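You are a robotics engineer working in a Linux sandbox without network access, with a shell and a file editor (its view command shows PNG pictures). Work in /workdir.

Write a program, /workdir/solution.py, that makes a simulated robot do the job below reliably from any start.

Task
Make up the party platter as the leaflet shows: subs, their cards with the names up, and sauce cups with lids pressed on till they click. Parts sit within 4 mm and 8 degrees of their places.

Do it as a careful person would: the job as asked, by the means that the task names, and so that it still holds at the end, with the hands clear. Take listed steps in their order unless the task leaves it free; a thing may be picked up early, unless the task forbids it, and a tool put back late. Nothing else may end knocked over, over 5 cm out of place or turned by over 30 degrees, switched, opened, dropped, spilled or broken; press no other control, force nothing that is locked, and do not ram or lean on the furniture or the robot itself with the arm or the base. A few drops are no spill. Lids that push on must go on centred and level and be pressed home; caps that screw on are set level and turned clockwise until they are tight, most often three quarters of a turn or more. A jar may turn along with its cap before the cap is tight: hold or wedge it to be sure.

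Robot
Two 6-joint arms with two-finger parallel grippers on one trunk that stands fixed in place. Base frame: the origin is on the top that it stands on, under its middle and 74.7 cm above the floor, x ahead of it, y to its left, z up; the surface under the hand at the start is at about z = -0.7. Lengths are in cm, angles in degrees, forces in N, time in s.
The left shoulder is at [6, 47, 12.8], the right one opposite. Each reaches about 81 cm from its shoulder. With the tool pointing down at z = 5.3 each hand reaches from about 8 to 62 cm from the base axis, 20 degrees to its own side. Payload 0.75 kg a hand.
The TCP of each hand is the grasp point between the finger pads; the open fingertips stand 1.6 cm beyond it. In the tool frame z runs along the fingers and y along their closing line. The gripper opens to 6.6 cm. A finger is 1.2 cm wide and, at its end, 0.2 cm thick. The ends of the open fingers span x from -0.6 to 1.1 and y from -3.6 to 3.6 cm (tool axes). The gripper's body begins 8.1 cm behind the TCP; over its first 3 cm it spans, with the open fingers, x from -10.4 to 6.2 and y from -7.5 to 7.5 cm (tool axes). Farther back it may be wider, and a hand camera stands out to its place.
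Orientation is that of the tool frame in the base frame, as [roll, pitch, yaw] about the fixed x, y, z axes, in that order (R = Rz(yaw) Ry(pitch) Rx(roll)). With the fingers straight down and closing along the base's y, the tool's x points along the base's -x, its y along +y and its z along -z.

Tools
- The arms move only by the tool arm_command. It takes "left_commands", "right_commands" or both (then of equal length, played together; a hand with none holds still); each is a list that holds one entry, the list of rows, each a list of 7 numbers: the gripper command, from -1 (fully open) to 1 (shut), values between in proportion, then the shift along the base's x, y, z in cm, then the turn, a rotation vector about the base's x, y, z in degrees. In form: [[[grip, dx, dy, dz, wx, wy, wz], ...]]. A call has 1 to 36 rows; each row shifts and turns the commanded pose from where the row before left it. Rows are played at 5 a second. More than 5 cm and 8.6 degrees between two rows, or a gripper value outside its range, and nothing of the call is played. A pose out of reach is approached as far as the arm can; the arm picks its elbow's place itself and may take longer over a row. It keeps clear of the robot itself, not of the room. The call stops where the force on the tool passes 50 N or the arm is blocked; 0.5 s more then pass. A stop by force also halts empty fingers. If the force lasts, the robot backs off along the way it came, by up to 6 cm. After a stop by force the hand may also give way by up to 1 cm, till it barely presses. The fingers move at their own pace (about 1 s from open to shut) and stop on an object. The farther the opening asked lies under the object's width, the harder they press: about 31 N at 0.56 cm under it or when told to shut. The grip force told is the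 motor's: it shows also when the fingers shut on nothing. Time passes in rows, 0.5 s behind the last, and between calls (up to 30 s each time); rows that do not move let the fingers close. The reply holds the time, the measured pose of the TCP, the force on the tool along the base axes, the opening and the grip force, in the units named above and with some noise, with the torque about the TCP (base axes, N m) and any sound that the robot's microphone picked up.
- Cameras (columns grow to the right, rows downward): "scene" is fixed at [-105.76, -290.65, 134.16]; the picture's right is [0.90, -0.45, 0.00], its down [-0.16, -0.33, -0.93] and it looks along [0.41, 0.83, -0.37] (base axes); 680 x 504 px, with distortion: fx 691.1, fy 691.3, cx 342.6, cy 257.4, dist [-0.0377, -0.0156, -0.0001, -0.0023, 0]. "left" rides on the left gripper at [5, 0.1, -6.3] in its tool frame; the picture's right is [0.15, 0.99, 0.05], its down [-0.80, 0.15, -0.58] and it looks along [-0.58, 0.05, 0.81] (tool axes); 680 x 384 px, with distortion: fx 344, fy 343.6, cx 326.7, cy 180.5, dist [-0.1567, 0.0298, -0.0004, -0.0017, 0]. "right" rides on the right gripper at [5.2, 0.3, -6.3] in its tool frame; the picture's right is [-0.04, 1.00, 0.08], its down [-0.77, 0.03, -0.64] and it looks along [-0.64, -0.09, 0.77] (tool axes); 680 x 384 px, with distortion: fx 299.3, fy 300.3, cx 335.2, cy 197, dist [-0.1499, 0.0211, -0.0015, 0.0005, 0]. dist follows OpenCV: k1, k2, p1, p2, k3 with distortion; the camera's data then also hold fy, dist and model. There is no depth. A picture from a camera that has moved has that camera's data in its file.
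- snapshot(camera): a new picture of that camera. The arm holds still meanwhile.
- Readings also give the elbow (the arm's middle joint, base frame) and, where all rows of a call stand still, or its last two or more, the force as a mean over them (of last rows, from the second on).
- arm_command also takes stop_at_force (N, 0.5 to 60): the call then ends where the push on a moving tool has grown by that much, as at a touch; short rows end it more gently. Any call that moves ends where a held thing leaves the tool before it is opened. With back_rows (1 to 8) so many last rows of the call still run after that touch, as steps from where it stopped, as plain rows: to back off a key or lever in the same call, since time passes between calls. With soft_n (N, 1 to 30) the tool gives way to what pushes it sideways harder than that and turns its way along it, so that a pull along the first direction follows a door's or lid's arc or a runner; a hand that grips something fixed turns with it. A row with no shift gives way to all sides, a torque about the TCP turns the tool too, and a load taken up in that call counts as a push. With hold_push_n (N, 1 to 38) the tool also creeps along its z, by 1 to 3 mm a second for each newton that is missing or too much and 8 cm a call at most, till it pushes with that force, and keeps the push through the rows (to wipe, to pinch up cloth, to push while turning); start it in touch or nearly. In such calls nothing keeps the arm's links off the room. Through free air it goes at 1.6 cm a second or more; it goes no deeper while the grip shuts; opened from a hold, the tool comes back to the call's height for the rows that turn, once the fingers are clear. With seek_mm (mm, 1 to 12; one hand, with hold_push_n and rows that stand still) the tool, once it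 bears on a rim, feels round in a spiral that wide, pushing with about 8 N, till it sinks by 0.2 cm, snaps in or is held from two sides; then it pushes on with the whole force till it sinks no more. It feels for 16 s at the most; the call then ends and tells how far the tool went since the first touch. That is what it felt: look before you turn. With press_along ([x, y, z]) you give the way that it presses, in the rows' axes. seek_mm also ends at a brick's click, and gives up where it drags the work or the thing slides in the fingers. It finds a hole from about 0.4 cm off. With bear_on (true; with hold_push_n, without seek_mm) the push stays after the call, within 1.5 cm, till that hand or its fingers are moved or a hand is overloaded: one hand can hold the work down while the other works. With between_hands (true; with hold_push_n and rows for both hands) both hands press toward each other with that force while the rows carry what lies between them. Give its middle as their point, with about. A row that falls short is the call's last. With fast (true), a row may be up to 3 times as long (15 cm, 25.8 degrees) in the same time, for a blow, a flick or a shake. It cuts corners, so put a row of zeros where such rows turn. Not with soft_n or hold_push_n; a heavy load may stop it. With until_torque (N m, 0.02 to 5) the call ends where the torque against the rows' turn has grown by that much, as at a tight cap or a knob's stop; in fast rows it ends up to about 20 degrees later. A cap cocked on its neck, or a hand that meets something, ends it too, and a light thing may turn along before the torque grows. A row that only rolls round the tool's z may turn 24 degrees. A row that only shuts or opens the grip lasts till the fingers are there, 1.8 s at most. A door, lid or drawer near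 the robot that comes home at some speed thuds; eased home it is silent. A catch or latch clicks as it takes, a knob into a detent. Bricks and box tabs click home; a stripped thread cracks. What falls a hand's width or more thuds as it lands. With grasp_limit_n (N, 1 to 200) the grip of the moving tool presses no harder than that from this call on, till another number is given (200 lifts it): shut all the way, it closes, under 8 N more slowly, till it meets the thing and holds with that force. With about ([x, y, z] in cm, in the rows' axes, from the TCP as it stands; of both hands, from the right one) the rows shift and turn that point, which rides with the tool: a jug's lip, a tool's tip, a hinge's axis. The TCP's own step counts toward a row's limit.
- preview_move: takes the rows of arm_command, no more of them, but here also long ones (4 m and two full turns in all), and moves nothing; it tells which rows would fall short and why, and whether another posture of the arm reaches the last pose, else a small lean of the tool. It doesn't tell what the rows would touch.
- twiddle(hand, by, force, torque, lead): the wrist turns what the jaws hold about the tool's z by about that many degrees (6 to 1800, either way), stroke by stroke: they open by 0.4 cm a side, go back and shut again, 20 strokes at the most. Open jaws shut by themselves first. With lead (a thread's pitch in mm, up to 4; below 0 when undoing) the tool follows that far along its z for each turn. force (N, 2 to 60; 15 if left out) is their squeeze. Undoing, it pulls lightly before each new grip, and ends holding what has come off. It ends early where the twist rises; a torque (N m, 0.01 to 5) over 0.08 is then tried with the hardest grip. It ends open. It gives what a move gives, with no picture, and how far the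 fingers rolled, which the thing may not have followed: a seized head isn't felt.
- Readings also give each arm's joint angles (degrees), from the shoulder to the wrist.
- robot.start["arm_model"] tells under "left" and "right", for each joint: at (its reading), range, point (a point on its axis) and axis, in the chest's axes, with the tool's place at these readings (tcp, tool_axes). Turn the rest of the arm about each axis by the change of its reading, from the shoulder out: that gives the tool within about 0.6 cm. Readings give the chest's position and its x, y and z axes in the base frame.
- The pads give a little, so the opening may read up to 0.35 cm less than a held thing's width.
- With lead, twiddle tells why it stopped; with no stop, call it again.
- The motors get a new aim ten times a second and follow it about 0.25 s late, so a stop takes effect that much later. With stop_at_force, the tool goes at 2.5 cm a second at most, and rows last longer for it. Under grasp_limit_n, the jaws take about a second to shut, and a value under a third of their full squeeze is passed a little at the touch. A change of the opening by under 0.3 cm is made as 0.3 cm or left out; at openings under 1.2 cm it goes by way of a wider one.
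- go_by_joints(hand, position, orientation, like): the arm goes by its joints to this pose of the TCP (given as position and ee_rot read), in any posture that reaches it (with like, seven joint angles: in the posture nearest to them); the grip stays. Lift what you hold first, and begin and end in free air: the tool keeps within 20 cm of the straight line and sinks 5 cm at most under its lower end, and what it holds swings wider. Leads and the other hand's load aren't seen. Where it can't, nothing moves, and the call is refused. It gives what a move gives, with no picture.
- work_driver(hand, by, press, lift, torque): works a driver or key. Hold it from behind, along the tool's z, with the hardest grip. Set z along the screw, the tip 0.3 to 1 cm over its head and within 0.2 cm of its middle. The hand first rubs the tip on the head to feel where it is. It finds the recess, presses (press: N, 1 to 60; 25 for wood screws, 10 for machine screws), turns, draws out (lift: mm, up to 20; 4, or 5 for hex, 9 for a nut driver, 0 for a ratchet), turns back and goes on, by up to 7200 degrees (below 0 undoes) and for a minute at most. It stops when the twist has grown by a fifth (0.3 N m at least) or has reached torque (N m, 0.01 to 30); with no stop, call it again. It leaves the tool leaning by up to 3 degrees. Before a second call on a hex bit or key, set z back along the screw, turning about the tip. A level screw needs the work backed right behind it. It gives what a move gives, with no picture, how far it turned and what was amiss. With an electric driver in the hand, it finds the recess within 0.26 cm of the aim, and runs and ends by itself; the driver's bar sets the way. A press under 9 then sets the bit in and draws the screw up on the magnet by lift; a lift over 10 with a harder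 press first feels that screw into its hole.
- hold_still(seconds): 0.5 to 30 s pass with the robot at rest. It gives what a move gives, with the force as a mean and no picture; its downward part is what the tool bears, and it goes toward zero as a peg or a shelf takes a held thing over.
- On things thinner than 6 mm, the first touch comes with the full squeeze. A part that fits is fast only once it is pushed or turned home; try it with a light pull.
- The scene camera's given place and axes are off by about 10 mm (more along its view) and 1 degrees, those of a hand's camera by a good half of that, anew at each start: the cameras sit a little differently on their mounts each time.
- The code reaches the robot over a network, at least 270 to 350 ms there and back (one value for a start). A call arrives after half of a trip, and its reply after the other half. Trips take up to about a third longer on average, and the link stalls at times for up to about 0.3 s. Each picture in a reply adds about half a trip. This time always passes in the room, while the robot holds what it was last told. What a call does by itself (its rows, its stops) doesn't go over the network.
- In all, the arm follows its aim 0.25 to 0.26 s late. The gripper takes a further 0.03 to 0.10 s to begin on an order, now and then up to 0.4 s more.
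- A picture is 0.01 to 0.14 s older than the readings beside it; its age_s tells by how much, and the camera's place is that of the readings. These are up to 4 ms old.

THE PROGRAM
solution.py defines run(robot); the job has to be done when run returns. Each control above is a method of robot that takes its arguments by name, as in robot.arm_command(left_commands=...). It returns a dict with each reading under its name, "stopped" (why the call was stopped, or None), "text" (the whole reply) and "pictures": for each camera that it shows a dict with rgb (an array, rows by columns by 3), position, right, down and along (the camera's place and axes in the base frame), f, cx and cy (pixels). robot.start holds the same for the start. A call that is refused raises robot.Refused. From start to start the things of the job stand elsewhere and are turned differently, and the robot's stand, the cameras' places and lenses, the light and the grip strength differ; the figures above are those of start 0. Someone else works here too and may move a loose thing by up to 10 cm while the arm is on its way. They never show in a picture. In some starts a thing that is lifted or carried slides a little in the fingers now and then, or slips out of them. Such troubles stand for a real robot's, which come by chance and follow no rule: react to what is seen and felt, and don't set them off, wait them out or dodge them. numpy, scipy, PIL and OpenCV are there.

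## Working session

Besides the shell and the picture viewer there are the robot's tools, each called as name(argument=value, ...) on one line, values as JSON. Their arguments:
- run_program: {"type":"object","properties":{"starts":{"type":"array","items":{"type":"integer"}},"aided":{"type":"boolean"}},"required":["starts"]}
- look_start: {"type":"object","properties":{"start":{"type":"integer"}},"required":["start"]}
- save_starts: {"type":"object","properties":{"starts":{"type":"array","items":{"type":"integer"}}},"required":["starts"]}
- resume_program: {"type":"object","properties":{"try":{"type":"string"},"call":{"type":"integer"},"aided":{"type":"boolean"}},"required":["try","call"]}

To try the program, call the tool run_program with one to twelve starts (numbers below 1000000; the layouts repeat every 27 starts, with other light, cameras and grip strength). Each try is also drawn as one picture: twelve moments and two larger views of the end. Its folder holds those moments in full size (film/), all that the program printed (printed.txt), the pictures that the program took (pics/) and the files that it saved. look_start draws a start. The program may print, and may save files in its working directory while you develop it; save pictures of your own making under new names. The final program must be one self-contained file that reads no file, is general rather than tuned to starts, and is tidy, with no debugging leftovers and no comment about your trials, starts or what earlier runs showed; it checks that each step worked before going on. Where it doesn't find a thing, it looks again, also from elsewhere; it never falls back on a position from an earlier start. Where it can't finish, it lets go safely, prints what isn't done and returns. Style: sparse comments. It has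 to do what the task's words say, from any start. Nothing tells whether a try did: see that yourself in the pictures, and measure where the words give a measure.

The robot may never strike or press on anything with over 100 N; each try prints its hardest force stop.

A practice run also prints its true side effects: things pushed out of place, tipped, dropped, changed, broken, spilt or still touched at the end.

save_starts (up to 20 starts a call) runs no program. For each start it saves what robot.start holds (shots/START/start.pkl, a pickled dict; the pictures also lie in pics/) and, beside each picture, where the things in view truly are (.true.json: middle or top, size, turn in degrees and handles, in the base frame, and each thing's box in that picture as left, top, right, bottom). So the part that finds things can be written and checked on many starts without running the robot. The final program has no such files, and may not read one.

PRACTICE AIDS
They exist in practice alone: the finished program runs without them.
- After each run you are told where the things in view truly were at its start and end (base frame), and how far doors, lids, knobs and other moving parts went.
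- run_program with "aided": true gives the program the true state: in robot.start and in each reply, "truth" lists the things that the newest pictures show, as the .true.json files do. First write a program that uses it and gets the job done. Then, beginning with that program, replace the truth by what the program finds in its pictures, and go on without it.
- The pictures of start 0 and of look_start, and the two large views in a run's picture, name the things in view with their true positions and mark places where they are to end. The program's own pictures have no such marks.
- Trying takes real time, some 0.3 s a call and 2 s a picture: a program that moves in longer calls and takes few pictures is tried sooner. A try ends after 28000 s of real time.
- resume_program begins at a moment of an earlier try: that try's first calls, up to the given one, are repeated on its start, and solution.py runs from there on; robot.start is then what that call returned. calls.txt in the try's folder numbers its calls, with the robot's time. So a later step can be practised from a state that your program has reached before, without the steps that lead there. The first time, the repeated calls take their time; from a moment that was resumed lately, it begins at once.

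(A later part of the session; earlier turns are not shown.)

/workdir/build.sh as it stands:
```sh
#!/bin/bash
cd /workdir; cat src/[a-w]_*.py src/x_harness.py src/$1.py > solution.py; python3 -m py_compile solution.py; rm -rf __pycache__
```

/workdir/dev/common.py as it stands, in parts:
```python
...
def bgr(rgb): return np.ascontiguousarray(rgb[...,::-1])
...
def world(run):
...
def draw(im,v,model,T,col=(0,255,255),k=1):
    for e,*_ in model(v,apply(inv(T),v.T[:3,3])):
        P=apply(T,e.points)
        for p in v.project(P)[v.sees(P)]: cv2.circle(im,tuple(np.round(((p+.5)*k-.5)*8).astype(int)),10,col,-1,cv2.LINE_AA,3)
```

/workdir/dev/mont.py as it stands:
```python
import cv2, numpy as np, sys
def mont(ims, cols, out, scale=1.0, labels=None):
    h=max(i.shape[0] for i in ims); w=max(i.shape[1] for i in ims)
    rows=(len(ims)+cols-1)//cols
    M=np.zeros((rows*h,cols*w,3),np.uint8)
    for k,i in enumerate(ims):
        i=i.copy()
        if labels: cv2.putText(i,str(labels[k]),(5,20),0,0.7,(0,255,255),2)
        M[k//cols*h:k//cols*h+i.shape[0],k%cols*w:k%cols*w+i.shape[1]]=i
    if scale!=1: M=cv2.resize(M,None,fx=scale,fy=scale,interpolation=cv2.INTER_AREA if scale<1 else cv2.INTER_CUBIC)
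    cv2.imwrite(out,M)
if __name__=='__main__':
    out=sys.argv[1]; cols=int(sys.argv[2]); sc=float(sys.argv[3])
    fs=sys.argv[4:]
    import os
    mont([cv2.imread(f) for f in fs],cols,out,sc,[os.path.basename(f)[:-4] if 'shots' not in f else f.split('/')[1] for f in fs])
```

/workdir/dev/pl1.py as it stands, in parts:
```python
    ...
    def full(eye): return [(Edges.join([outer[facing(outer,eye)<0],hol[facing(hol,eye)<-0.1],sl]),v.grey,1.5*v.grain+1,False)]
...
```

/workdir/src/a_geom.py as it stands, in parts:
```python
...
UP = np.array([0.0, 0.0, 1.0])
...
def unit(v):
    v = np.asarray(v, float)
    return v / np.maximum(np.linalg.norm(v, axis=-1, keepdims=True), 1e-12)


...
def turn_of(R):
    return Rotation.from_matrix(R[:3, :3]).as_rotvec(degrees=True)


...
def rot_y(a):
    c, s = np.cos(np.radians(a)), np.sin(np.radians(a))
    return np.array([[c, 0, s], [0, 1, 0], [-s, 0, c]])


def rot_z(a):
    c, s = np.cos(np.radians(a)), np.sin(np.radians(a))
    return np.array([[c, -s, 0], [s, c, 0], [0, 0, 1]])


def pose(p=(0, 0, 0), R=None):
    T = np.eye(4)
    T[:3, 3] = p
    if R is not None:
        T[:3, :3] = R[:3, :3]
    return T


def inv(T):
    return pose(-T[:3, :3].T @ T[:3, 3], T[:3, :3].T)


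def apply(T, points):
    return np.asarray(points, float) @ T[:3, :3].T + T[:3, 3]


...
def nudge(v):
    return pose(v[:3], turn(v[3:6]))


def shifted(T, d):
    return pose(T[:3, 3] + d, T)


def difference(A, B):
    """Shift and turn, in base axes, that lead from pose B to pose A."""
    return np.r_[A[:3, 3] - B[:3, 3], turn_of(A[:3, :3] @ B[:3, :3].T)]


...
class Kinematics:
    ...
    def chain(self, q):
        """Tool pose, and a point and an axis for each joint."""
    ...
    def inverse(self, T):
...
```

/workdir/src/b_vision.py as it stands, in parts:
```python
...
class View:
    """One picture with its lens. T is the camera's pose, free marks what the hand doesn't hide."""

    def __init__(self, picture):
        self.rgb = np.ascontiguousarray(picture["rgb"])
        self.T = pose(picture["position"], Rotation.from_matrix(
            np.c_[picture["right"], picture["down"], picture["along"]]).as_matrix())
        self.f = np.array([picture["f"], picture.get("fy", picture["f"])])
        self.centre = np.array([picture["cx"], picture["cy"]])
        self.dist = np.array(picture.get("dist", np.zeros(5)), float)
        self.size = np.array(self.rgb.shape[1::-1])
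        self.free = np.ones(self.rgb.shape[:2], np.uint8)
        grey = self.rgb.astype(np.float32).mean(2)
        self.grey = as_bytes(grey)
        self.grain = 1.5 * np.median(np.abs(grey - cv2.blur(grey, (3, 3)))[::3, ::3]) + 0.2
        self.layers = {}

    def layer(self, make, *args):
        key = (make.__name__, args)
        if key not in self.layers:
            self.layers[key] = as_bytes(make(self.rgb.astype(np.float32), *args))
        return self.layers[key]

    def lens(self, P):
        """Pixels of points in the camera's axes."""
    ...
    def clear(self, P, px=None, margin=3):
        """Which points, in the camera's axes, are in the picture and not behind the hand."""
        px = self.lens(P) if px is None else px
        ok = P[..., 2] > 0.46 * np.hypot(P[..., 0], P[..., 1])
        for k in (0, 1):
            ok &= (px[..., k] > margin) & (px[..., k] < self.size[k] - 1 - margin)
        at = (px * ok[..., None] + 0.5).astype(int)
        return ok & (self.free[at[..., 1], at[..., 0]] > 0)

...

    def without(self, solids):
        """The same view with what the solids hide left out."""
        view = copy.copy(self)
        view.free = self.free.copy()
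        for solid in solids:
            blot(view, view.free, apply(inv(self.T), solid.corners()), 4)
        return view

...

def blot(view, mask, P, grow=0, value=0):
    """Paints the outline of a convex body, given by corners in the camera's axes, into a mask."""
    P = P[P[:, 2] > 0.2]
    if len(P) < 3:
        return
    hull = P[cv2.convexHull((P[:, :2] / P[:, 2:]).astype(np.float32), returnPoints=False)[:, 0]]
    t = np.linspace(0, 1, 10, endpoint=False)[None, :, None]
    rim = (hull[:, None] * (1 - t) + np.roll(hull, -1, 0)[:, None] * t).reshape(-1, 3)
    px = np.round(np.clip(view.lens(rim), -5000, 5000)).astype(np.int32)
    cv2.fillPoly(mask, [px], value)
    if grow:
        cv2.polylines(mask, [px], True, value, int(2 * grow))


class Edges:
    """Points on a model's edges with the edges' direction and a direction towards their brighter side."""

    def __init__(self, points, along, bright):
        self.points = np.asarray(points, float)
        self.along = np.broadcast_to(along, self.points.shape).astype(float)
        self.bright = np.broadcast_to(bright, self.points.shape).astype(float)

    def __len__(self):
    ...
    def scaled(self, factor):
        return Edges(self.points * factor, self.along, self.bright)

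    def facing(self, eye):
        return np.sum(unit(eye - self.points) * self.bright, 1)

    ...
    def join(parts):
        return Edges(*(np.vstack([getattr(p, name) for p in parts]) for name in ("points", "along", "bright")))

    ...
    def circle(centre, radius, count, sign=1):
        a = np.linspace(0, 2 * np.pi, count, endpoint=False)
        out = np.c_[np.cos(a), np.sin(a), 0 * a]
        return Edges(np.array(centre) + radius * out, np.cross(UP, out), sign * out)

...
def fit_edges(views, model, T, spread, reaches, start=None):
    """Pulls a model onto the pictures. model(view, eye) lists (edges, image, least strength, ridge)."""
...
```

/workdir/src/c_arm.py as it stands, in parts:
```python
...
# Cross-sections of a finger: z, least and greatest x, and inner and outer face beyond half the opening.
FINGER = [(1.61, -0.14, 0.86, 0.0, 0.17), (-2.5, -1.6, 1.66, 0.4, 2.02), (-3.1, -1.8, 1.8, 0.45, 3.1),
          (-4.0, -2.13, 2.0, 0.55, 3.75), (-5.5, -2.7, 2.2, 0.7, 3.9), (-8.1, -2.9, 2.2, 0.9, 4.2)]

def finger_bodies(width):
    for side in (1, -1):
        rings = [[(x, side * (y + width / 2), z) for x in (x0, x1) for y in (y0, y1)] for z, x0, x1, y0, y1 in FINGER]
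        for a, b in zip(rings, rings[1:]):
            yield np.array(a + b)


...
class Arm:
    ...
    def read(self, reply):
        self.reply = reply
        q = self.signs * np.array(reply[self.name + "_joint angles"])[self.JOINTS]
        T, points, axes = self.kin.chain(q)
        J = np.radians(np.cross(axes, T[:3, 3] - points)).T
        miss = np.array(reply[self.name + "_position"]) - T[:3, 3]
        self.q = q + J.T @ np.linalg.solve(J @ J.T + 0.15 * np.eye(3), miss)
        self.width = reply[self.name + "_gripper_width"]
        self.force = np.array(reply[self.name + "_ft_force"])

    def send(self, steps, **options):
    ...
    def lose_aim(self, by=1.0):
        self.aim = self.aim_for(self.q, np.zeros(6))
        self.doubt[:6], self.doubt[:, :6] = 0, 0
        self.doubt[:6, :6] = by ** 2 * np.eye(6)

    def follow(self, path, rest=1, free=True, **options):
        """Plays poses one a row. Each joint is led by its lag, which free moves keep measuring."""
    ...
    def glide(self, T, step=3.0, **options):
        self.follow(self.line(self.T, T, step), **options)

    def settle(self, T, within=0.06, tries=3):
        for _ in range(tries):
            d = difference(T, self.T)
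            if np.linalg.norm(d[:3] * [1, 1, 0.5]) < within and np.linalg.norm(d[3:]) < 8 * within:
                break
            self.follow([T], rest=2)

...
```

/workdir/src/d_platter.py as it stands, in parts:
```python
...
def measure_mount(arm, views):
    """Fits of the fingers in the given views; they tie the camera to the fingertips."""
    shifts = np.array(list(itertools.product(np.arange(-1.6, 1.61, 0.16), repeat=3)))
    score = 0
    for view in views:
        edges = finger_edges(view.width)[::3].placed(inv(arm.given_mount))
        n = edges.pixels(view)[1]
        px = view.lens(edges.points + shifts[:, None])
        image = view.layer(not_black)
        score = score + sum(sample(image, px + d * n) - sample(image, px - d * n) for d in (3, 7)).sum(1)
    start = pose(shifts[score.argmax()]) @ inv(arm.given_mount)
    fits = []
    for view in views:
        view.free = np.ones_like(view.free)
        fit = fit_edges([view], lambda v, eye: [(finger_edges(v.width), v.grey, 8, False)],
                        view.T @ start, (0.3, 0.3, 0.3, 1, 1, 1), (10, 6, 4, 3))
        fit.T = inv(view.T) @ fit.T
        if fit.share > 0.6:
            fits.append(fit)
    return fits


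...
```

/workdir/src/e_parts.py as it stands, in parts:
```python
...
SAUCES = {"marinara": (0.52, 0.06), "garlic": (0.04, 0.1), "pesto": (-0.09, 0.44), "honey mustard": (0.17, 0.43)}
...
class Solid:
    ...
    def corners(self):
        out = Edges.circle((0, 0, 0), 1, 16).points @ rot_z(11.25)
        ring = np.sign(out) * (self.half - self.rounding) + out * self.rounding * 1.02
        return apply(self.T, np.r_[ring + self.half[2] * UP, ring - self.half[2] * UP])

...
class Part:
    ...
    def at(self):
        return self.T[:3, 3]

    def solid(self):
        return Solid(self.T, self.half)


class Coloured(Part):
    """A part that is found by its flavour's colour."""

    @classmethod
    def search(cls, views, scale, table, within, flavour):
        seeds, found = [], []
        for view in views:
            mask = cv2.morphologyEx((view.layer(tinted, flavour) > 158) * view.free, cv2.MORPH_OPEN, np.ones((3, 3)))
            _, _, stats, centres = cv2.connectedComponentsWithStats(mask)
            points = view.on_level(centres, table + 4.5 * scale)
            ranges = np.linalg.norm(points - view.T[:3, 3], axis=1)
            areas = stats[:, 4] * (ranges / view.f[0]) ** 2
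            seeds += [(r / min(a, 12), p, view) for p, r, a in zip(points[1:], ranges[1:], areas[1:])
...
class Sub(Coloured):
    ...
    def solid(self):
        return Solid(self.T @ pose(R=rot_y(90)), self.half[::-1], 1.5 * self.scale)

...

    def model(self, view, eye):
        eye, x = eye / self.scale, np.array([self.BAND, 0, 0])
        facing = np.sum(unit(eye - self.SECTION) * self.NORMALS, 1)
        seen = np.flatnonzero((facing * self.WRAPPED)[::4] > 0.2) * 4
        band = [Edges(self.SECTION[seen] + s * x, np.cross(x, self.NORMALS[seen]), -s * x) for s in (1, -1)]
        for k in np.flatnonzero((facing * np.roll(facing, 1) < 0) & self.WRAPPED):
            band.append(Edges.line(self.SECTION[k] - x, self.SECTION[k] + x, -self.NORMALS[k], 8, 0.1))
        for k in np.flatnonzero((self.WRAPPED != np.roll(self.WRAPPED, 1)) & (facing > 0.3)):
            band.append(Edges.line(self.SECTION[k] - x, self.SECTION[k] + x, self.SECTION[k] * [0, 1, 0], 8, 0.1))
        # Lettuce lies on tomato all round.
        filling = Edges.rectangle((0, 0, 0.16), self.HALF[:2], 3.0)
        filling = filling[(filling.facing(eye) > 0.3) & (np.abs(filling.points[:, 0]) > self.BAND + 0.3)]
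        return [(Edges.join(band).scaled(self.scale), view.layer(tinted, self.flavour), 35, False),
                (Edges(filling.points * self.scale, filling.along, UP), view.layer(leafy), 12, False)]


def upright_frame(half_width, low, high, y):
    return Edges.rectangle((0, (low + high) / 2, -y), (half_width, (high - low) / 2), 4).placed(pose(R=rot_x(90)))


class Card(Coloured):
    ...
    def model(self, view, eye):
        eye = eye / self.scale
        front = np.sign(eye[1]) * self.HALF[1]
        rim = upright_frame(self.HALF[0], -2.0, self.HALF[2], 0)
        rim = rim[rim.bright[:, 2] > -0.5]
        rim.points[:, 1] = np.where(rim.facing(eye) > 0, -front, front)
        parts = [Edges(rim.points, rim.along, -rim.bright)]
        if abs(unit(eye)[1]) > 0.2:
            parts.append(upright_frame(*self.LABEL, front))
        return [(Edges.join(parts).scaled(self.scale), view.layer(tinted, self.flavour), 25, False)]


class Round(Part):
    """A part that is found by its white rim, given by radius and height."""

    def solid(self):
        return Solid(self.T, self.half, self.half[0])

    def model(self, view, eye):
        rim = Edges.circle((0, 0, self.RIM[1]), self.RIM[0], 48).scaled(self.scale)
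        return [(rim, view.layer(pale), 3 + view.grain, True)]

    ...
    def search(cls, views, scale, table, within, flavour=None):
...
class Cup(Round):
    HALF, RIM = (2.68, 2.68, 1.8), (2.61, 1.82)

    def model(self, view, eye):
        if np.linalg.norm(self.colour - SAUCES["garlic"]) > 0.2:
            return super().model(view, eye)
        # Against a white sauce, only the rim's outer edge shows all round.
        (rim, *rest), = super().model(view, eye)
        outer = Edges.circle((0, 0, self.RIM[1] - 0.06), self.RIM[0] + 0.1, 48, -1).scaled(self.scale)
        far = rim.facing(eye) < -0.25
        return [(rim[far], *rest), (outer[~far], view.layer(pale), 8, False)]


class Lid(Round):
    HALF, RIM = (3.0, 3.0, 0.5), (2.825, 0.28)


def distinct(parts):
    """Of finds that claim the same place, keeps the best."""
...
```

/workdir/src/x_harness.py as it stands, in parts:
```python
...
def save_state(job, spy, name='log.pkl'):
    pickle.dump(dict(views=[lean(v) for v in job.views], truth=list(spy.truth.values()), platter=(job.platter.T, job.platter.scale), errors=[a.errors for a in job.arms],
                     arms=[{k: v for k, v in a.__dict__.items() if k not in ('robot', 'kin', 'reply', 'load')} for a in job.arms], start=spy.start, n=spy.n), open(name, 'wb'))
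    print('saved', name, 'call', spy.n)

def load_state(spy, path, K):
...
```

View /tmp/m.png

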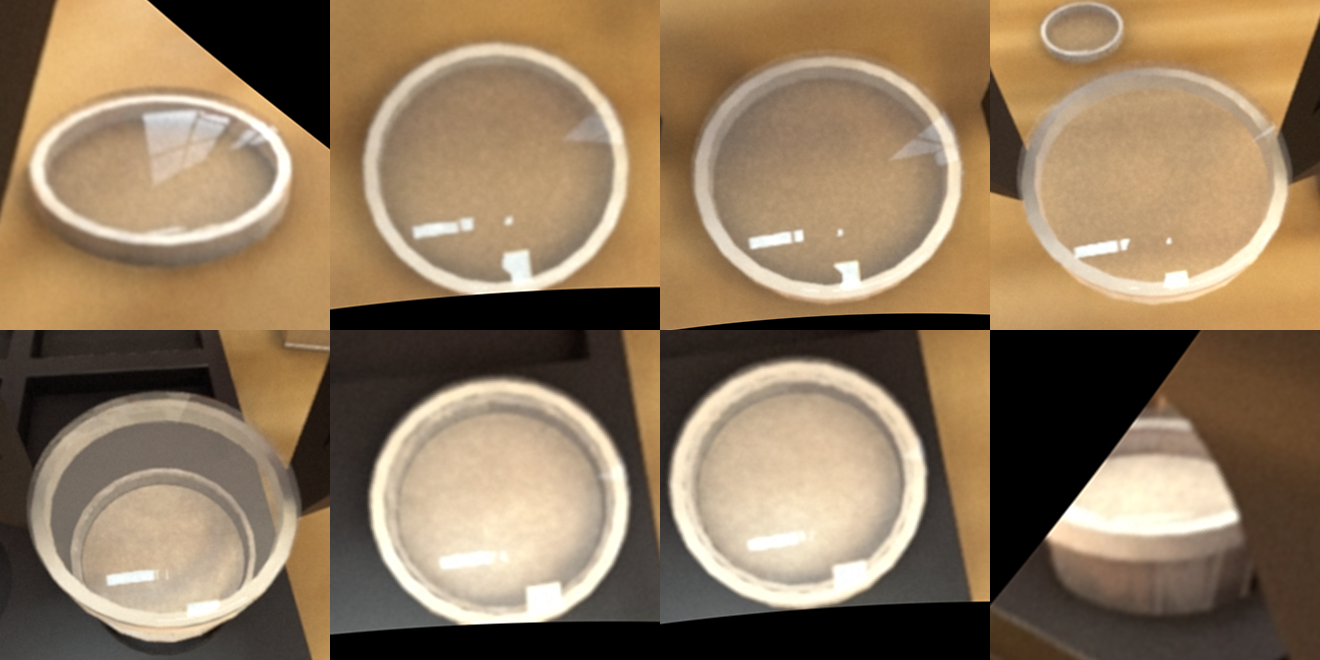

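```bash
cd /workdir && python3 - <<'E'
s=open('src/b_vision.py').read()
s=s.replace('''T is the camera's pose, free marks what the hand doesn't hide."""''','''T is the camera's pose; free tells how far each pixel sees unhindered."""''')
s=s.replace("        self.free = np.ones(self.rgb.shape[:2], np.uint8)\n","        self.free = np.full(self.rgb.shape[:2], 255, np.uint8)\n")
s=s.replace("return ok & (self.free[at[..., 1], at[..., 0]] > 0)","return ok & (self.free[at[..., 1], at[..., 0]] > np.minimum(3 * P[..., 2], 254))")
s=s.replace("are in the picture and not behind the hand.","are in the picture and not hidden.")
s=s.replace("            blot(view, view.free, apply(inv(self.T), solid.corners()), 4)\n","            view.hide(apply(inv(self.T), solid.corners()), 4)\n")
a=s.index('def blot(view'); b=s.index('class Edges:')
s=s[:a]+s[b:]
s=s.replace('''    def without(self, solids):''','''    def hide(self, P, grow):
        """Notes that a convex body, given by corners in the camera's axes, hides what is behind it."""
        P = P[P[:, 2] > 0.2]
        if len(P) < 3:
            return
        hull = P[cv2.convexHull((P[:, :2] / P[:, 2:]).astype(np.float32), returnPoints=False)[:, 0]]
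        t = np.linspace(0, 1, 10, endpoint=False)[None, :, None]
        rim = (hull[:, None] * (1 - t) + np.roll(hull, -1, 0)[:, None] * t).reshape(-1, 3)
        px = np.round(np.clip(self.lens(rim), -5000, 5000)).astype(np.int32)
        shadow, depth = np.full_like(self.free, 255), int(min(3 * P[:, 2].mean(), 255))
        cv2.fillPoly(shadow, [px], depth)
        cv2.polylines(shadow, [px], True, depth, 2 * grow)
        self.free = np.minimum(self.free, shadow)

    def without(self, solids):''')
s=s.replace("        view.free = self.free.copy()\n","")
s=s.replace("free tells how far each pixel sees unhindered.","free is how far each pixel sees, in thirds of a cm.")
open('src/b_vision.py','w').write(s)

s=open('src/c_arm.py').read()
s=s.replace('''        view.free = np.ones_like(view.free)
        for body in finger_bodies(view.width):
            blot(view, view.free, apply(inv(self.mount), body), 5)
''','''        view.free = np.full_like(view.free, 255)
        for body in finger_bodies(view.width):
            view.hide(apply(inv(self.mount), body), 5)
''')
s=s.replace('''FINGER = [(1.61, -0.14, 0.86, 0.0, 0.17), (-2.5, -1.6, 1.66, 0.4, 2.02), (-3.1, -1.8, 1.8, 0.45, 3.1),
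          (-4.0, -2.13, 2.0, 0.55, 3.75), (-5.5, -2.7, 2.2, 0.7, 3.9), (-8.1, -2.9, 2.2, 0.9, 4.2)]''',
'''FINGER = [(1.61, -0.14, 0.86, 0.0, 0.17), (0.6, -0.5, 1.06, 0.1, 0.63), (-0.9, -1.03, 1.35, 0.24, 1.3),
          (-2.5, -1.6, 1.66, 0.4, 2.02), (-3.1, -1.8, 1.8, 0.45, 3.1), (-4.0, -2.13, 2.0, 0.55, 3.75),
          (-5.5, -2.7, 2.2, 0.7, 3.9), (-8.1, -2.9, 2.2, 0.9, 4.2)]''')
s=s.replace('''        self.force = np.array(reply[self.name + "_ft_force"])
''','''        self.force = np.array(reply.get(self.name + "_mean force", reply[self.name + "_ft_force"]))
        self.heard = reply["text"].partition("heard:")[2].partition("\\n")[0]
''')
open('src/c_arm.py','w').write(s)
s=open('src/d_platter.py').read()
s=s.replace("view.free = np.ones_like(view.free)","view.free = np.full_like(view.free, 255)")
open('src/d_platter.py','w').write(s)

s=open('src/e_parts.py').read()
a=s.index('    def model(self, view, eye):\n        rim = Edges.circle((0, 0, self.RIM[1])'); b=s.index('    @classmethod\n    def search(cls, views, scale, table, within, flavour=None)')
s=s[:a]+'''    def white_inside(self):
        return False

    def model(self, view, eye):
        radius, height, width = np.array(self.RIM) * self.scale
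        outer, middle, inner = (Edges.circle((0, 0, height), radius + k * width / 2, 48, -1 if k > 0 else 1) for k in (1, 0, -1))
        apart = middle.facing(eye) < (-0.25 if self.white_inside() else 1)
        if width * view.f[0] * eye[2] / (eye @ eye) > 5.5:
            return [(Edges.join([outer, inner[apart]]), view.layer(pale), 5 + view.grain, False)]
        return [(middle[apart], view.layer(pale), 3 + view.grain, True), (outer[~apart], view.layer(pale), 8, False)]

'''+s[b:]
a=s.index('    HALF, RIM = (2.68, 2.68, 1.8)'); b=s.index('class Lid(Round)')
s=s[:a]+'''    HALF, RIM = (2.68, 2.68, 1.8), (2.61, 1.8, 0.22)

    def white_inside(self):
        return np.linalg.norm(self.colour - SAUCES["garlic"]) < 0.2


'''+s[b:]
s=s.replace("(3.0, 3.0, 0.5), (2.825, 0.28)","(3.0, 3.0, 0.5), (2.825, 0.28, 0.33)")
s=s.replace("given by radius and height.","given by radius, height and width.")
s=s.replace("        rim = upright_frame(self.HALF[0], -2.0, self.HALF[2], 0)\n","        rim = upright_frame(self.HALF[0], -2.8, self.HALF[2], 0, 4 if eye @ eye > 200 else 10)\n")
s=s.replace("def upright_frame(half_width, low, high, y):","def upright_frame(half_width, low, high, y, density=4):").replace("(high - low) / 2), 4).placed","(high - low) / 2), density).placed")
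s=s.replace("        seen = np.flatnonzero((facing * self.WRAPPED)[::4] > 0.2) * 4\n","        every = 4 if eye @ eye > 150 else 2\n        seen = np.flatnonzero((facing * self.WRAPPED)[::every] > 0.2) * every\n")
open('src/e_parts.py','w').write(s)
E
cd dev; cat > t.py <<'E'
from common import *
L,arms,views,pl=world('017_start0'); ims=[]
for v in views:
    K,fl,T,col=v.part
    if v.tag in('far','near','open','lifted','over','down') and K in('Lid','Cup','Card'):
        p=globals()[K](T,pl.scale,fl); p.colour=col
        sp=(.3,.3,.3,3,3,3 if fl else .01)
        f=fit_edges([v],p.model,T,sp,(12,8,6,4)); p.T=f.T
        H=inv(v.tool)@f.T
        print(K,v.tag,f.hits,round(f.share,2),'d',np.r_[(inv(T)@f.T)[:3,3],turn_of(inv(T)@f.T)],'H',H[:3,3],f.T[:3,3])
        if (K,v.tag) in(('Lid','over'),('Lid','lifted'),('Card','near'),('Card','over')):
            im=cv2.resize(bgr(v.rgb),None,fx=1.8,fy=1.8,interpolation=cv2.INTER_CUBIC); draw(im,v,p.model,f.T,(255,0,255),k=1.8); ims.append(im[:560,420:860])
mont(ims,4,'/tmp/m.png')
E
python3 t.py
```

```text
Cup far 48 1.0 d [ 0.01  0.   -0.02 -0.4   0.07  0.  ] H [0.42 0.04 9.39] [ 20.03 -34.78   0.95]
Cup near 68 0.93 d [ 0.   -0.    0.   -0.26 -0.09  0.  ] H [0.39 0.06 4.4 ] [ 20.02 -34.78   0.96]
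Cup open 64 0.85 d [ 0.02  0.01 -0.03 -0.03 -0.32  0.  ] H [0.35 0.02 1.61] [ 20.01 -34.78   0.98]
Cup lifted 54 0.83 d [ 0.11  0.01 -0.06  0.29 -1.5   0.  ] H [0.33 0.   1.67] [ 20.1  -34.83  10.91]
Cup over 57 0.88 d [ 0.13  0.02 -0.08  0.52 -2.14  0.  ] H [0.33 0.   1.67] [ 27.1  -15.92   3.58]
Cup down 57 0.88 d [ 0.13  0.02 -0.08  0.42 -2.04  0.  ] H [0.33 0.   1.67] [ 27.1  -16.03   1.5 ]
Lid far 89 0.99 d [-0.04 -0.02  0.05  0.25 -0.64  0.  ] H [ 0.38 -0.06  8.  ] [ 25.88 -48.68  -0.33]
Lid near 88 0.92 d [-0.06 -0.07 -0.02  0.27 -0.37 -0.  ] H [ 0.43 -0.06  3.13] [ 25.86 -48.68  -0.37]
Lid open 78 0.85 d [ 0.05 -0.01 -0.15  0.26 -0.26  0.  ] H [0.31 0.   1.47] [ 25.87 -48.68  -0.39]
Lid lifted 65 0.74 d [ 0.02 -0.   -0.15  0.55 -0.56  0.  ] H [0.26 0.   1.51] [ 25.93 -48.56   9.47]
Lid over 45 0.51 d [ 0.    0.02  0.    1.2  -3.2  -0.  ] H [0.26 0.02 1.34] [ 27.23 -16.08   5.78]
Lid down 41 0.47 d [ 0.    0.02  0.    1.54 -2.64  0.  ] H [0.27 0.02 1.34] [ 27.26 -16.17   3.61]
Card far 27 1.0 d [-0.01 -0.03 -0.05 -0.92  0.23 -0.43] H [ 0.3  -0.02 11.46] [ 46.7  -29.51   3.37]
Card near 37 0.45 d [ 0.23 -0.01  0.03 -0.28  1.68 -0.5 ] H [ 0.18 -0.06  6.37] [ 46.75 -29.3    3.41]
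Card open 66 0.66 d [-0.02  0.01 -0.    0.33 -0.26 -0.04] H [0.41 0.11 3.46] [ 46.69 -29.42   3.37]
Card lifted 41 0.79 d [ 0.01  0.03 -0.01  0.44 -0.23  0.15] H [0.41 0.03 3.53] [ 46.74 -29.5   13.39]
Card over 52 0.9 d [ 0.02 -0.05  0.02 -0.56 -0.57  0.14] H [ 0.39 -0.06  3.45] [ 47.28 -13.69   6.07]
Card down 54 0.92 d [ 0.04 -0.02  0.03  0.53 -1.09 -0.06] H [ 0.39 -0.03  3.45] [ 47.27 -13.71   4.77]
```

View /tmp/m.png

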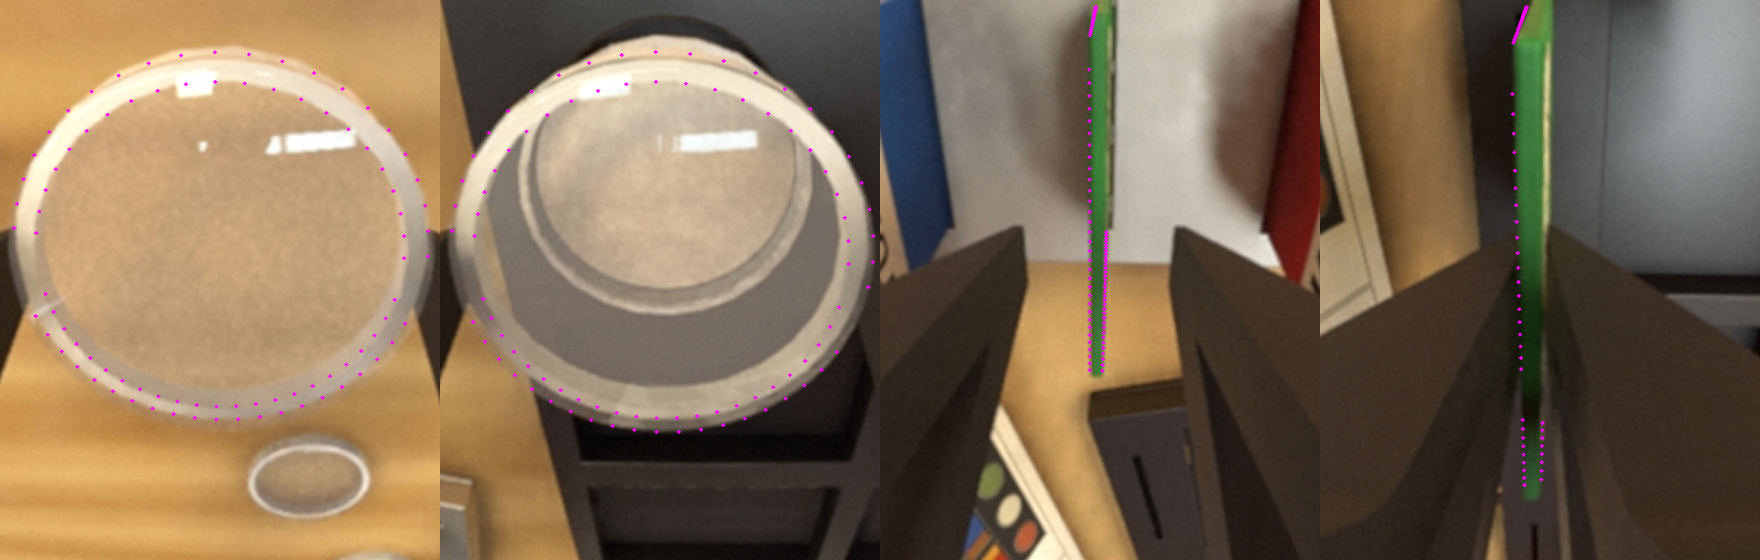

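```bash
cd /workdir && python3 - <<'E'
s=open('src/e_parts.py').read()
s=s.replace('''(2.825, 0.28, 0.33)
''','''(2.825, 0.28, 0.33)

    def model(self, view, eye):
        if eye @ eye > 130:
            return super().model(view, eye)
        # In the hand's shadow, only the outline of the opening is distinct.
        hole = Edges.circle((0, 0, self.RIM[1]), self.RIM[0] - self.RIM[2] / 2, 64).scaled(self.scale)
        hole.points[hole.facing(eye) < 0, 2] = -self.half[2]
        return [(hole, view.layer(pale), 3 + view.grain, False)]
''')
a=s.index('        front = np.sign(eye[1]) * self.HALF[1]'); b=s.index('class Round(Part)')
s=s[:a]+'''        front, density = np.sign(eye[1]) * self.HALF[1], 4 if eye @ eye > 250 else 10
        rim, label = upright_frame(self.HALF[0], -2.8, self.HALF[2], 0, density), upright_frame(*self.LABEL, front, density)
        rim = rim[rim.bright[:, 2] > -0.5]
        near = rim.facing(eye) > 0
        rim = Edges(rim.points + np.where(near, -front, front)[:, None] * [0, 1, 0], rim.along, -rim.bright)
        if abs(unit(eye)[1]) < 0.15:
            # Seen edge on: both sides of the near edges, and the far end of the top.
            label, end = label[label.facing(eye) > 0], -np.sign(eye[0])
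            label.points[:, 1] *= 1.1
            parts = [Edges(rim.points, rim.along, (0, front, 0))[near], Edges(label.points, label.along, (0, -front, 0)),
                     Edges([(end * self.HALF[0], 0, self.HALF[2])] * 4, (0, 1, 0), (-end, 0, 0))]
        else:
            parts = [rim, label]
        return [(Edges.join(parts).scaled(self.scale), view.layer(tinted, self.flavour), 25, False)]


'''+s[b:]
open('src/e_parts.py','w').write(s)
E
cd dev; python3 t.py | grep -v Cup; cd ..; cat > src/x_e6.py <<'E'

def main(spy):
    now = spy.start
    job = load_state(spy, '/workdir/runs/017_start0/log.pkl', Survey)
    L, R = job.arms; pl = job.platter; s = pl.scale
    v = [v for v in job.views if v.tag == 'over'][-1]; job.views = []
    R.read(now); R.asked = 0; R.lose_aim(0.2)
    card = Card(v.part[2], s, 'veggie'); H0 = inv(v.tool) @ card.T
    print(H0)
    H0 = pose(H0[:3, 3] * [1, 0, 1], rot_y(180)); hx, _, hz = card.half
    def look():
        v = R.look(); job.views.append(v); v.tag = 'x'; card.T = R.T @ H0; v.part = ('Card', 'veggie', card.T, None)
        f = fit_edges([v], card.model, card.T, (.3, .1, .3, 1, 3, 1), (8, 6, 4))
        g = fit_edges([v.without([card.solid()])], pl.model, pl.T, (.7, .7, .1, .3, .3, 1.5), (20, 14, 9, 6, 4, 3))
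        d = difference(g.T, pl.T); pl.T = g.T
        tr = {t['name']: t for t in spy.last}
        print('   platter', g.hits, round(g.share, 2), d[[0, 1, 5]], 'inhand', (inv(card.T) @ f.T)[:3, 3], turn_of(inv(card.T) @ f.T), [tr['veggie card'][k] for k in ('centre', 'yaw', 'tilt')])
    R.glide(shifted(R.T, 0.3 * UP)); look()
    for k, phi, ex, ey, eyaw, epitch in ((1, 0, 0, 0, 0, 0), (1, 0, 0, .08, 0, 0), (1, 0, 0, -.08, 0, 0), (1, 9, 0, 0, 0, 0), (1, 9, 0.2, .2, 1.5, 0), (-1, 9, 0.2, -.2, 1.5, 3), (1, 9, -0.2, -.15, -2, 3), (-1, 9, -0.25, .15, 2, -3), (1, 9, 0.3, .25, 0, -3)):
        print('trial', k, phi, ex, ey, eyaw, epitch)
        def at(inset, y, h, tilt):
            return pl.T @ pose(np.array(pl.SLOTS[2]) * s, rot_z(180)) @ nudge((ex, ey, 0, 0, epitch, eyaw)) @ pose((k * (hx - inset), y, h), rot_y(k * tilt)) @ pose((-k * hx, 0, hz)) @ inv(H0)
        def go(tag, *keys):
            path = [at(*(np.array(a[:4]) + (np.array(b[:4]) - a[:4]) * t)) for a, b in zip(keys, keys[1:]) for t in np.arange(1, b[4] + 1) / b[4]]
            R.follow(path, rest=2, free=False)
            e = inv(path[-1] @ H0) @ R.T @ H0
            print('  ', tag, e[:3, 3], turn_of(e), 'F', R.force, R.heard); return e[2, 3]
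        i = 0.6 * (phi > 0)
        R.glide(at(i, 0, 0.5, phi), 0.5); R.settle(at(i, 0, 0.5, phi)); look(); R.settle(at(i, 0, 0.4, phi), 0.03)
        z = go('poke', (i, 0, .4, phi), (i, 0, -.5, phi, 6))
        if z > 0.25 and phi:
            z = go('sweep', (i, 0, -.5, phi), (i, .4, -.5, phi, 5), (i, -.4, -.5, phi, 10), (i, 0, -.5, phi, 5))
        if z < 0.25:
            o = -0.3 * (phi > 0)
            go('seat', (i, 0, -.5, phi), (o, 0, -.6, phi, 5), (o, 0, -.65, 0, 8), (o / 2, 0, -1.2, 0, 4))
        look()
        R.glide(shifted(R.T, 2 * UP), 0.5)
    save_state(job, spy)
E
./build.sh x_e6; sed -n '233,236p' runs/017_start0/calls.txt
```

```text
Lid far 89 0.99 d [-0.04 -0.02  0.05  0.25 -0.64  0.  ] H [ 0.38 -0.06  8.  ] [ 25.88 -48.68  -0.33]
Lid near 52 0.81 d [-0.1  -0.06  0.33  0.44 -1.07 -0.  ] H [ 0.47 -0.05  2.77] [ 25.82 -48.67  -0.02]
Lid open 59 0.92 d [-0.01  0.    0.21  0.5  -0.71  0.  ] H [0.36 0.01 1.11] [ 25.81 -48.67  -0.03]
Lid lifted 50 0.78 d [-0.03  0.01  0.17  1.2  -1.5   0.  ] H [0.31 0.02 1.2 ] [ 25.88 -48.54   9.78]
Lid over 53 0.83 d [-0.06  0.01  0.18  0.98 -0.9   0.  ] H [0.33 0.01 1.16] [ 27.16 -16.09   5.96]
Lid down 56 0.88 d [-0.07  0.02  0.24  0.7  -0.2   0.  ] H [0.34 0.02 1.1 ] [ 27.18 -16.17   3.85]
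Card far 30 1.0 d [-0.01  0.09 -0.01  0.63  0.65 -0.53] H [ 0.3   0.1  11.42] [ 46.58 -29.49   3.41]
Card near 91 1.0 d [ 0.2  -0.   -0.14 -0.2  -0.63  0.08] H [ 0.2  -0.05  6.54] [ 46.74 -29.33   3.24]
Card open 91 0.86 d [ 0.09 -0.03 -0.03 -0.19 -1.73 -0.12] H [0.3  0.07 3.49] [ 46.75 -29.31   3.35]
Card lifted 79 0.88 d [ 0.15 -0.02 -0.07  0.03 -0.99  0.43] H [ 0.27 -0.02  3.58] [ 46.82 -29.37  13.34]
Card over 77 0.91 d [-0.05 -0.01  0.09 -0.01  0.06 -0.01] H [ 0.46 -0.03  3.39] [ 47.25 -13.76   6.14]
Card down 80 0.94 d [-0.03  0.01  0.08  1.02 -0.36 -0.22] H [0.45 0.01 3.4 ] [ 47.24 -13.78   4.82]
233 343.4 s arm_command
234 344.8 s arm_command
235 345.1 s snapshot
236 347.3 s arm_command
```

resume_program(try="017_start0", call=234, aided=true)

```text
start 0: the program ran to its end; ended at 516 s after 101 calls; force stops 0; side effects: pp veggie card is still touched; picture: runs/018_start0/film.png
truly, at the start (base frame, cm): party platter middle [35.4, -4.3, 0.1], turned -88.0 degrees; ham sub middle [12.6, -1.2, 1.8], turned 5.0 degrees; ham sub middle [44.1, 43.9, 2.3], turned -166.0 degrees; ham card middle [41.7, -28.9, 3.6], turned -102.0 degrees; turkey sub middle [31.3, 20.2, 3.0], turned 2.0 degrees; turkey sub middle [41.3, 20.1, 3.0], turned 88.0 degrees; turkey card middle [51.0, -30.9, 3.6], turned -102.0 degrees; veggie sub middle [43.7, 31.0, 3.0], turned 176.0 degrees; veggie sub middle [24.3, 34.8, 3.0], turned 32.0 degrees; veggie card middle [46.3, -29.9, 3.6], turned -102.0 degrees; marinara sauce cup middle [28.2, -60.7, 1.0], turned -17.0 degrees; garlic sauce cup middle [19.7, -35.0, 1.0], turned -59.0 degrees; pesto sauce cup middle [17.9, -9.0, 1.0], turned -93.0 degrees; sauce lid middle [25.4, -48.9, -0.2], turned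 -170.0 degrees; sauce lid middle [59.9, -48.9, -0.2], turned 13.0 degrees; sauce lid middle [43.5, -44.8, -0.2], turned -66.0 degrees
truly, at the end (base frame, cm): party platter middle [35.9, -3.8, 0.1], turned -88.0 degrees; ham sub middle [12.6, -1.2, 1.8], turned 5.0 degrees; ham sub middle [44.1, 43.9, 2.3], turned -166.0 degrees; ham card middle [41.7, -28.9, 3.6], turned -102.0 degrees; turkey sub middle [31.3, 20.2, 3.0], turned 2.0 degrees; turkey sub middle [41.5, 6.8, 2.2], turned 92.0 degrees; turkey card middle [51.0, -30.9, 3.6], turned -102.0 degrees; veggie sub middle [43.7, 31.0, 3.0], turned 176.0 degrees; veggie sub middle [24.3, 34.8, 3.0], turned 32.0 degrees; veggie card middle [47.3, -13.8, 6.1], turned -89.0 degrees; marinara sauce cup middle [28.2, -60.7, 1.0], turned -17.0 degrees; garlic sauce cup middle [27.3, -16.0, 1.5], turned -55.0 degrees; pesto sauce cup middle [17.9, -9.0, 1.0], turned -93.0 degrees; sauce lid middle [27.3, -16.0, 3.1], turned -168.0 degrees; sauce lid middle [59.9, -48.9, -0.2], turned 13.0 degrees; sauce lid middle [43.5, -44.8, -0.2], turned -66.0 degrees
```

```bash
cd /workdir/dev; R=$(ls ../runs | tail -1); echo $R; cat ../runs/$R/out.txt
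```

```text
018_start0
[[-1.    0.    0.    0.41]
 [ 0.    1.    0.01 -0.02]
 [-0.    0.01 -1.    3.47]
 [ 0.    0.    0.    1.  ]]
   platter 102 1.0 [0.57 0.74 0.46] inhand [ 0.02 -0.06  0.  ] [-0.58 -0.82  0.08] [[47.3, -14.0, 7.7], -88.0, 1]
trial 1 0 0 0 0 0
   platter 91 1.0 [-0.01  0.01 -0.03] inhand [-0.08 -0.06  0.08] [-0.38  0.58  0.18] [[47.5, -13.5, 5.5], -88.0, 0]
   poke [-0.01  0.01  0.42] [0.04 0.1  0.18] F [2.53 1.99 8.82] 
   platter 84 0.99 [ 0.01  0.01 -0.01] inhand [-0.07 -0.06  0.1 ] [ 0.07  0.46 -0.18] [[47.5, -13.5, 5.0], -88.0, 1]
trial 1 0 0 0.08 0 0
   platter 89 1.0 [-0.   -0.03  0.  ] inhand [-0.08 -0.04  0.1 ] [-0.36  0.43  0.19] [[47.5, -13.6, 5.5], -88.0, 1]
   poke [ 0.06 -0.03  0.44] [-0.12 -0.13 -0.01] F [ 3.67  2.13 10.62] 
   platter 86 1.0 [-0.    0.02 -0.  ] inhand [-0.05 -0.06  0.05] [-0.11  0.09  0.24] [[47.5, -13.5, 5.0], -88.0, 0]
trial 1 0 0 -0.08 0 0
   platter 92 1.0 [ 0.   -0.    0.02] inhand [-0.09 -0.07  0.09] [-0.41  0.65  0.17] [[47.6, -13.5, 5.4], -88.0, 0]
   poke [ 0.06 -0.07  0.44] [-0.12 -0.24 -0.08] F [4.59 3.49 9.95] 
   platter 93 1.0 [-0.01  0.02 -0.04] inhand [ 0.   -0.06  0.03] [-0.26  0.26  0.09] [[47.7, -13.4, 5.0], -88.0, 0]
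trial 1 9 0 0 0 0
   platter 86 0.95 [ 0.01 -0.02  0.03] inhand [-0.03 -0.04  0.05] [-0.18  0.81  0.31] [[47.6, -13.4, 6.0], -88.0, 9]
   poke [-0.06 -0.12  0.43] [-0.22  0.02 -0.19] F [-4.21 -4.04  4.14] 
   sweep [ 0.02 -0.17  0.42] [-0.35 -0.32  0.09] F [9.5  7.99 1.94] 
   platter 90 0.97 [-0.02  0.01 -0.03] inhand [-0.01 -0.02  0.05] [-0.1   0.18  0.26] [[47.7, -13.3, 5.4], -88.0, 9]
trial 1 9 0.2 0.2 1.5 0
   platter 85 0.98 [ 0.02 -0.04  0.06] inhand [-0.02 -0.04 -0.01] [-0.25 -0.05  0.18] [[47.2, -13.3, 6.0], -86.0, 9]
   poke [ 0.02 -0.12  0.4 ] [-0.21 -0.21 -0.11] F [ 4.53  3.54 11.11] 
   sweep [-0.03 -0.17 -0.01] [0.02 0.21 0.26] F [9.86 8.31 0.39] 
   seat [-0.08 -0.16  0.01] [-0.25 -0.03 -0.15] F [ 7.92  6.92 -0.39] 
   platter 76 1.0 [ 0.01  0.05 -0.01] inhand [-0.06 -0.07  0.13] [-0.24 -0.05  0.07] [[47.5, -13.3, 3.9], -87.0, 0]
trial -1 9 0.2 -0.2 1.5 3
   platter 92 0.99 [-0.02  0.   -0.  ] inhand [-0.05 -0.05  0.09] [-0.34 -0.13  0.11] [[47.7, -13.0, 5.9], -86.0, 6]
   poke [ 0.01 -0.12  0.34] [-0.28  0.02 -0.05] F [1.93 1.89 8.14] 
   sweep [ 0.08 -0.07  0.34] [-0.19 -0.16  0.02] F [8.28 5.72 0.83] 
   platter 96 1.0 [ 0.   -0.   -0.02] inhand [-0.06 -0.03  0.07] [-0.28 -0.14  0.08] [[47.8, -13.1, 5.3], -86.0, 6]
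trial 1 9 -0.2 -0.15 -2 3
   platter 77 0.95 [-0.01 -0.04  0.09] inhand [-0.06 -0.03  0.03] [-0.22  0.28  0.17] [[47.7, -13.3, 6.0], -90.0, 12]
   poke [ 0.03 -0.12  0.75] [-0.26 -0.49 -0.07] F [4.4  3.33 0.39] 
   sweep [ 0.02 -0.07  0.54] [-0.36 -0.28 -0.02] F [9.22 8.16 3.36] 
   platter 75 0.97 [ 0.01  0.04 -0.07] inhand [ 0.   -0.05  0.02] [-0.08 -0.35  0.19] [[47.7, -13.3, 5.6], -90.0, 12]
trial -1 9 -0.25 0.15 2 -3
   platter 80 1.0 [-0.02  0.01  0.11] inhand [-0.02 -0.11  0.1 ] [-0.47 -0.14  0.07] [[47.5, -14.0, 5.9], -86.0, 12]
   poke [ 0.06 -0.1  -0.08] [-0.19 -0.02  0.21] F [ 0.36 -0.08  1.71] 
   seat [ 0.   -0.01 -0.06] [ 0.09 -0.19 -0.44] F [-3.68 -3.11  2.47] 
   platter 74 1.0 [ 0.03 -0.28 -0.74] inhand [-0.13 -0.03  0.16] [-0.4   1.52 -0.94] [[47.4, -14.0, 3.8], -87.0, 3]
trial 1 9 0.3 0.25 0 -3
   platter 91 1.0 [-0.   -0.05 -0.03] inhand [-0.07 -0.06  0.08] [-0.25  0.32  0.1 ] [[47.2, -13.9, 5.9], -88.0, 6]
   poke [-0.02 -0.02  0.28] [-0.07 -0.29  0.  ] F [ 4.18  2.74 10.33] 
   sweep [ 0.01 -0.1   0.09] [-0.16  0.04  0.19] F [9.64 7.32 0.46] 
   seat [-0.16 -0.17  0.16] [-0.07  0.02  0.12] F [0.95 0.47 1.82] 
   platter 81 1.0 [-0.03  0.08  0.13] inhand [-0.08 -0.    0.09] [-0.2   0.51  0.26] [[47.4, -13.8, 4.0], -88.0, 3]
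saved log.pkl call 343
```

```bash
cd /workdir/dev; cat > t.py <<'E'
from common import *
import re
L,arms,views,pl=world('017_start0'); R=arms[1]
rows={}
for l in open('../runs/017_start0/log.txt'):
    n=int(l.split()[0])
    if 202<=n<=211:
        g=lambda k:np.array(eval(re.search('right_'+k+r': (\[.*?\])',l).group(1)))
        T=pose(g('position'),Rotation.from_euler('xyz',g('ee_rot'),degrees=True).as_matrix())
        rows[n]=(T,g('mean force'),g('wrist_torque'))
T0=rows[202][0]
for n,d in zip(range(202,212),(0,.3,.6,1,1.5,2,2.5,3,3.5,4)):
    T,F,M=rows[n]; q=R.kin.inverse(T); qc=R.kin.inverse(shifted(T0,-d*UP))
    _,P,A=R.kin.chain(q); tau=-(np.cross(A,T[:3,3]-P)@F/100+A@M)
    print(d,(qc-q),tau,np.round(tau/np.radians(qc-q+1e-9))[[1,2,4]])
E
python3 t.py
```

```text
0 [0. 0. 0. 0. 0. 0.] [0.09 0.77 0.63 0.17 0.02 0.11] [4.44e+10 3.63e+10 1.28e+09]
0.3 [ 0.06 -0.01 -0.09 -0.    0.1  -0.04] [-0.03  0.62  0.53  0.07 -0.01  0.06] [-2571.  -334.    -4.]
0.6 [-0.18  0.24 -0.13  0.35  0.12 -0.56] [0.33 2.37 1.86 0.14 0.07 0.03] [ 555. -824.   31.]
1 [ 0.04  0.55  0.11 -0.02 -0.3  -0.16] [ 0.05  3.    1.44 -0.04 -0.49 -0.03] [313. 723.  93.]
1.5 [-0.    1.09  0.43  0.03 -0.87 -0.24] [-0.08  6.25  3.26 -0.12 -0.91  0.04] [330. 438.  60.]
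2 [-0.03  1.62  0.7  -0.05 -1.24 -0.24] [-0.14  9.7   4.62 -0.19 -1.66  0.08] [343. 376.  77.]
2.5 [-0.05  2.23  0.94 -0.09 -1.36 -0.25] [-0.13 11.07  4.57 -0.27 -2.27 -0.02] [285. 279.  96.]
3 [-0.08  2.76  1.3   0.02 -1.7  -0.24] [-0.36 12.77  5.54 -0.26 -2.34  0.13] [265. 244.  79.]
3.5 [-0.07  3.28  1.61  0.01 -1.67 -0.23] [-0.46 14.31  6.16 -0.33 -2.54  0.09] [250. 219.  87.]
4 [-0.1   3.86  1.93  0.   -1.7  -0.36] [-0.45 16.27  7.42 -0.34 -2.46  0.12] [242. 221.  83.]
```

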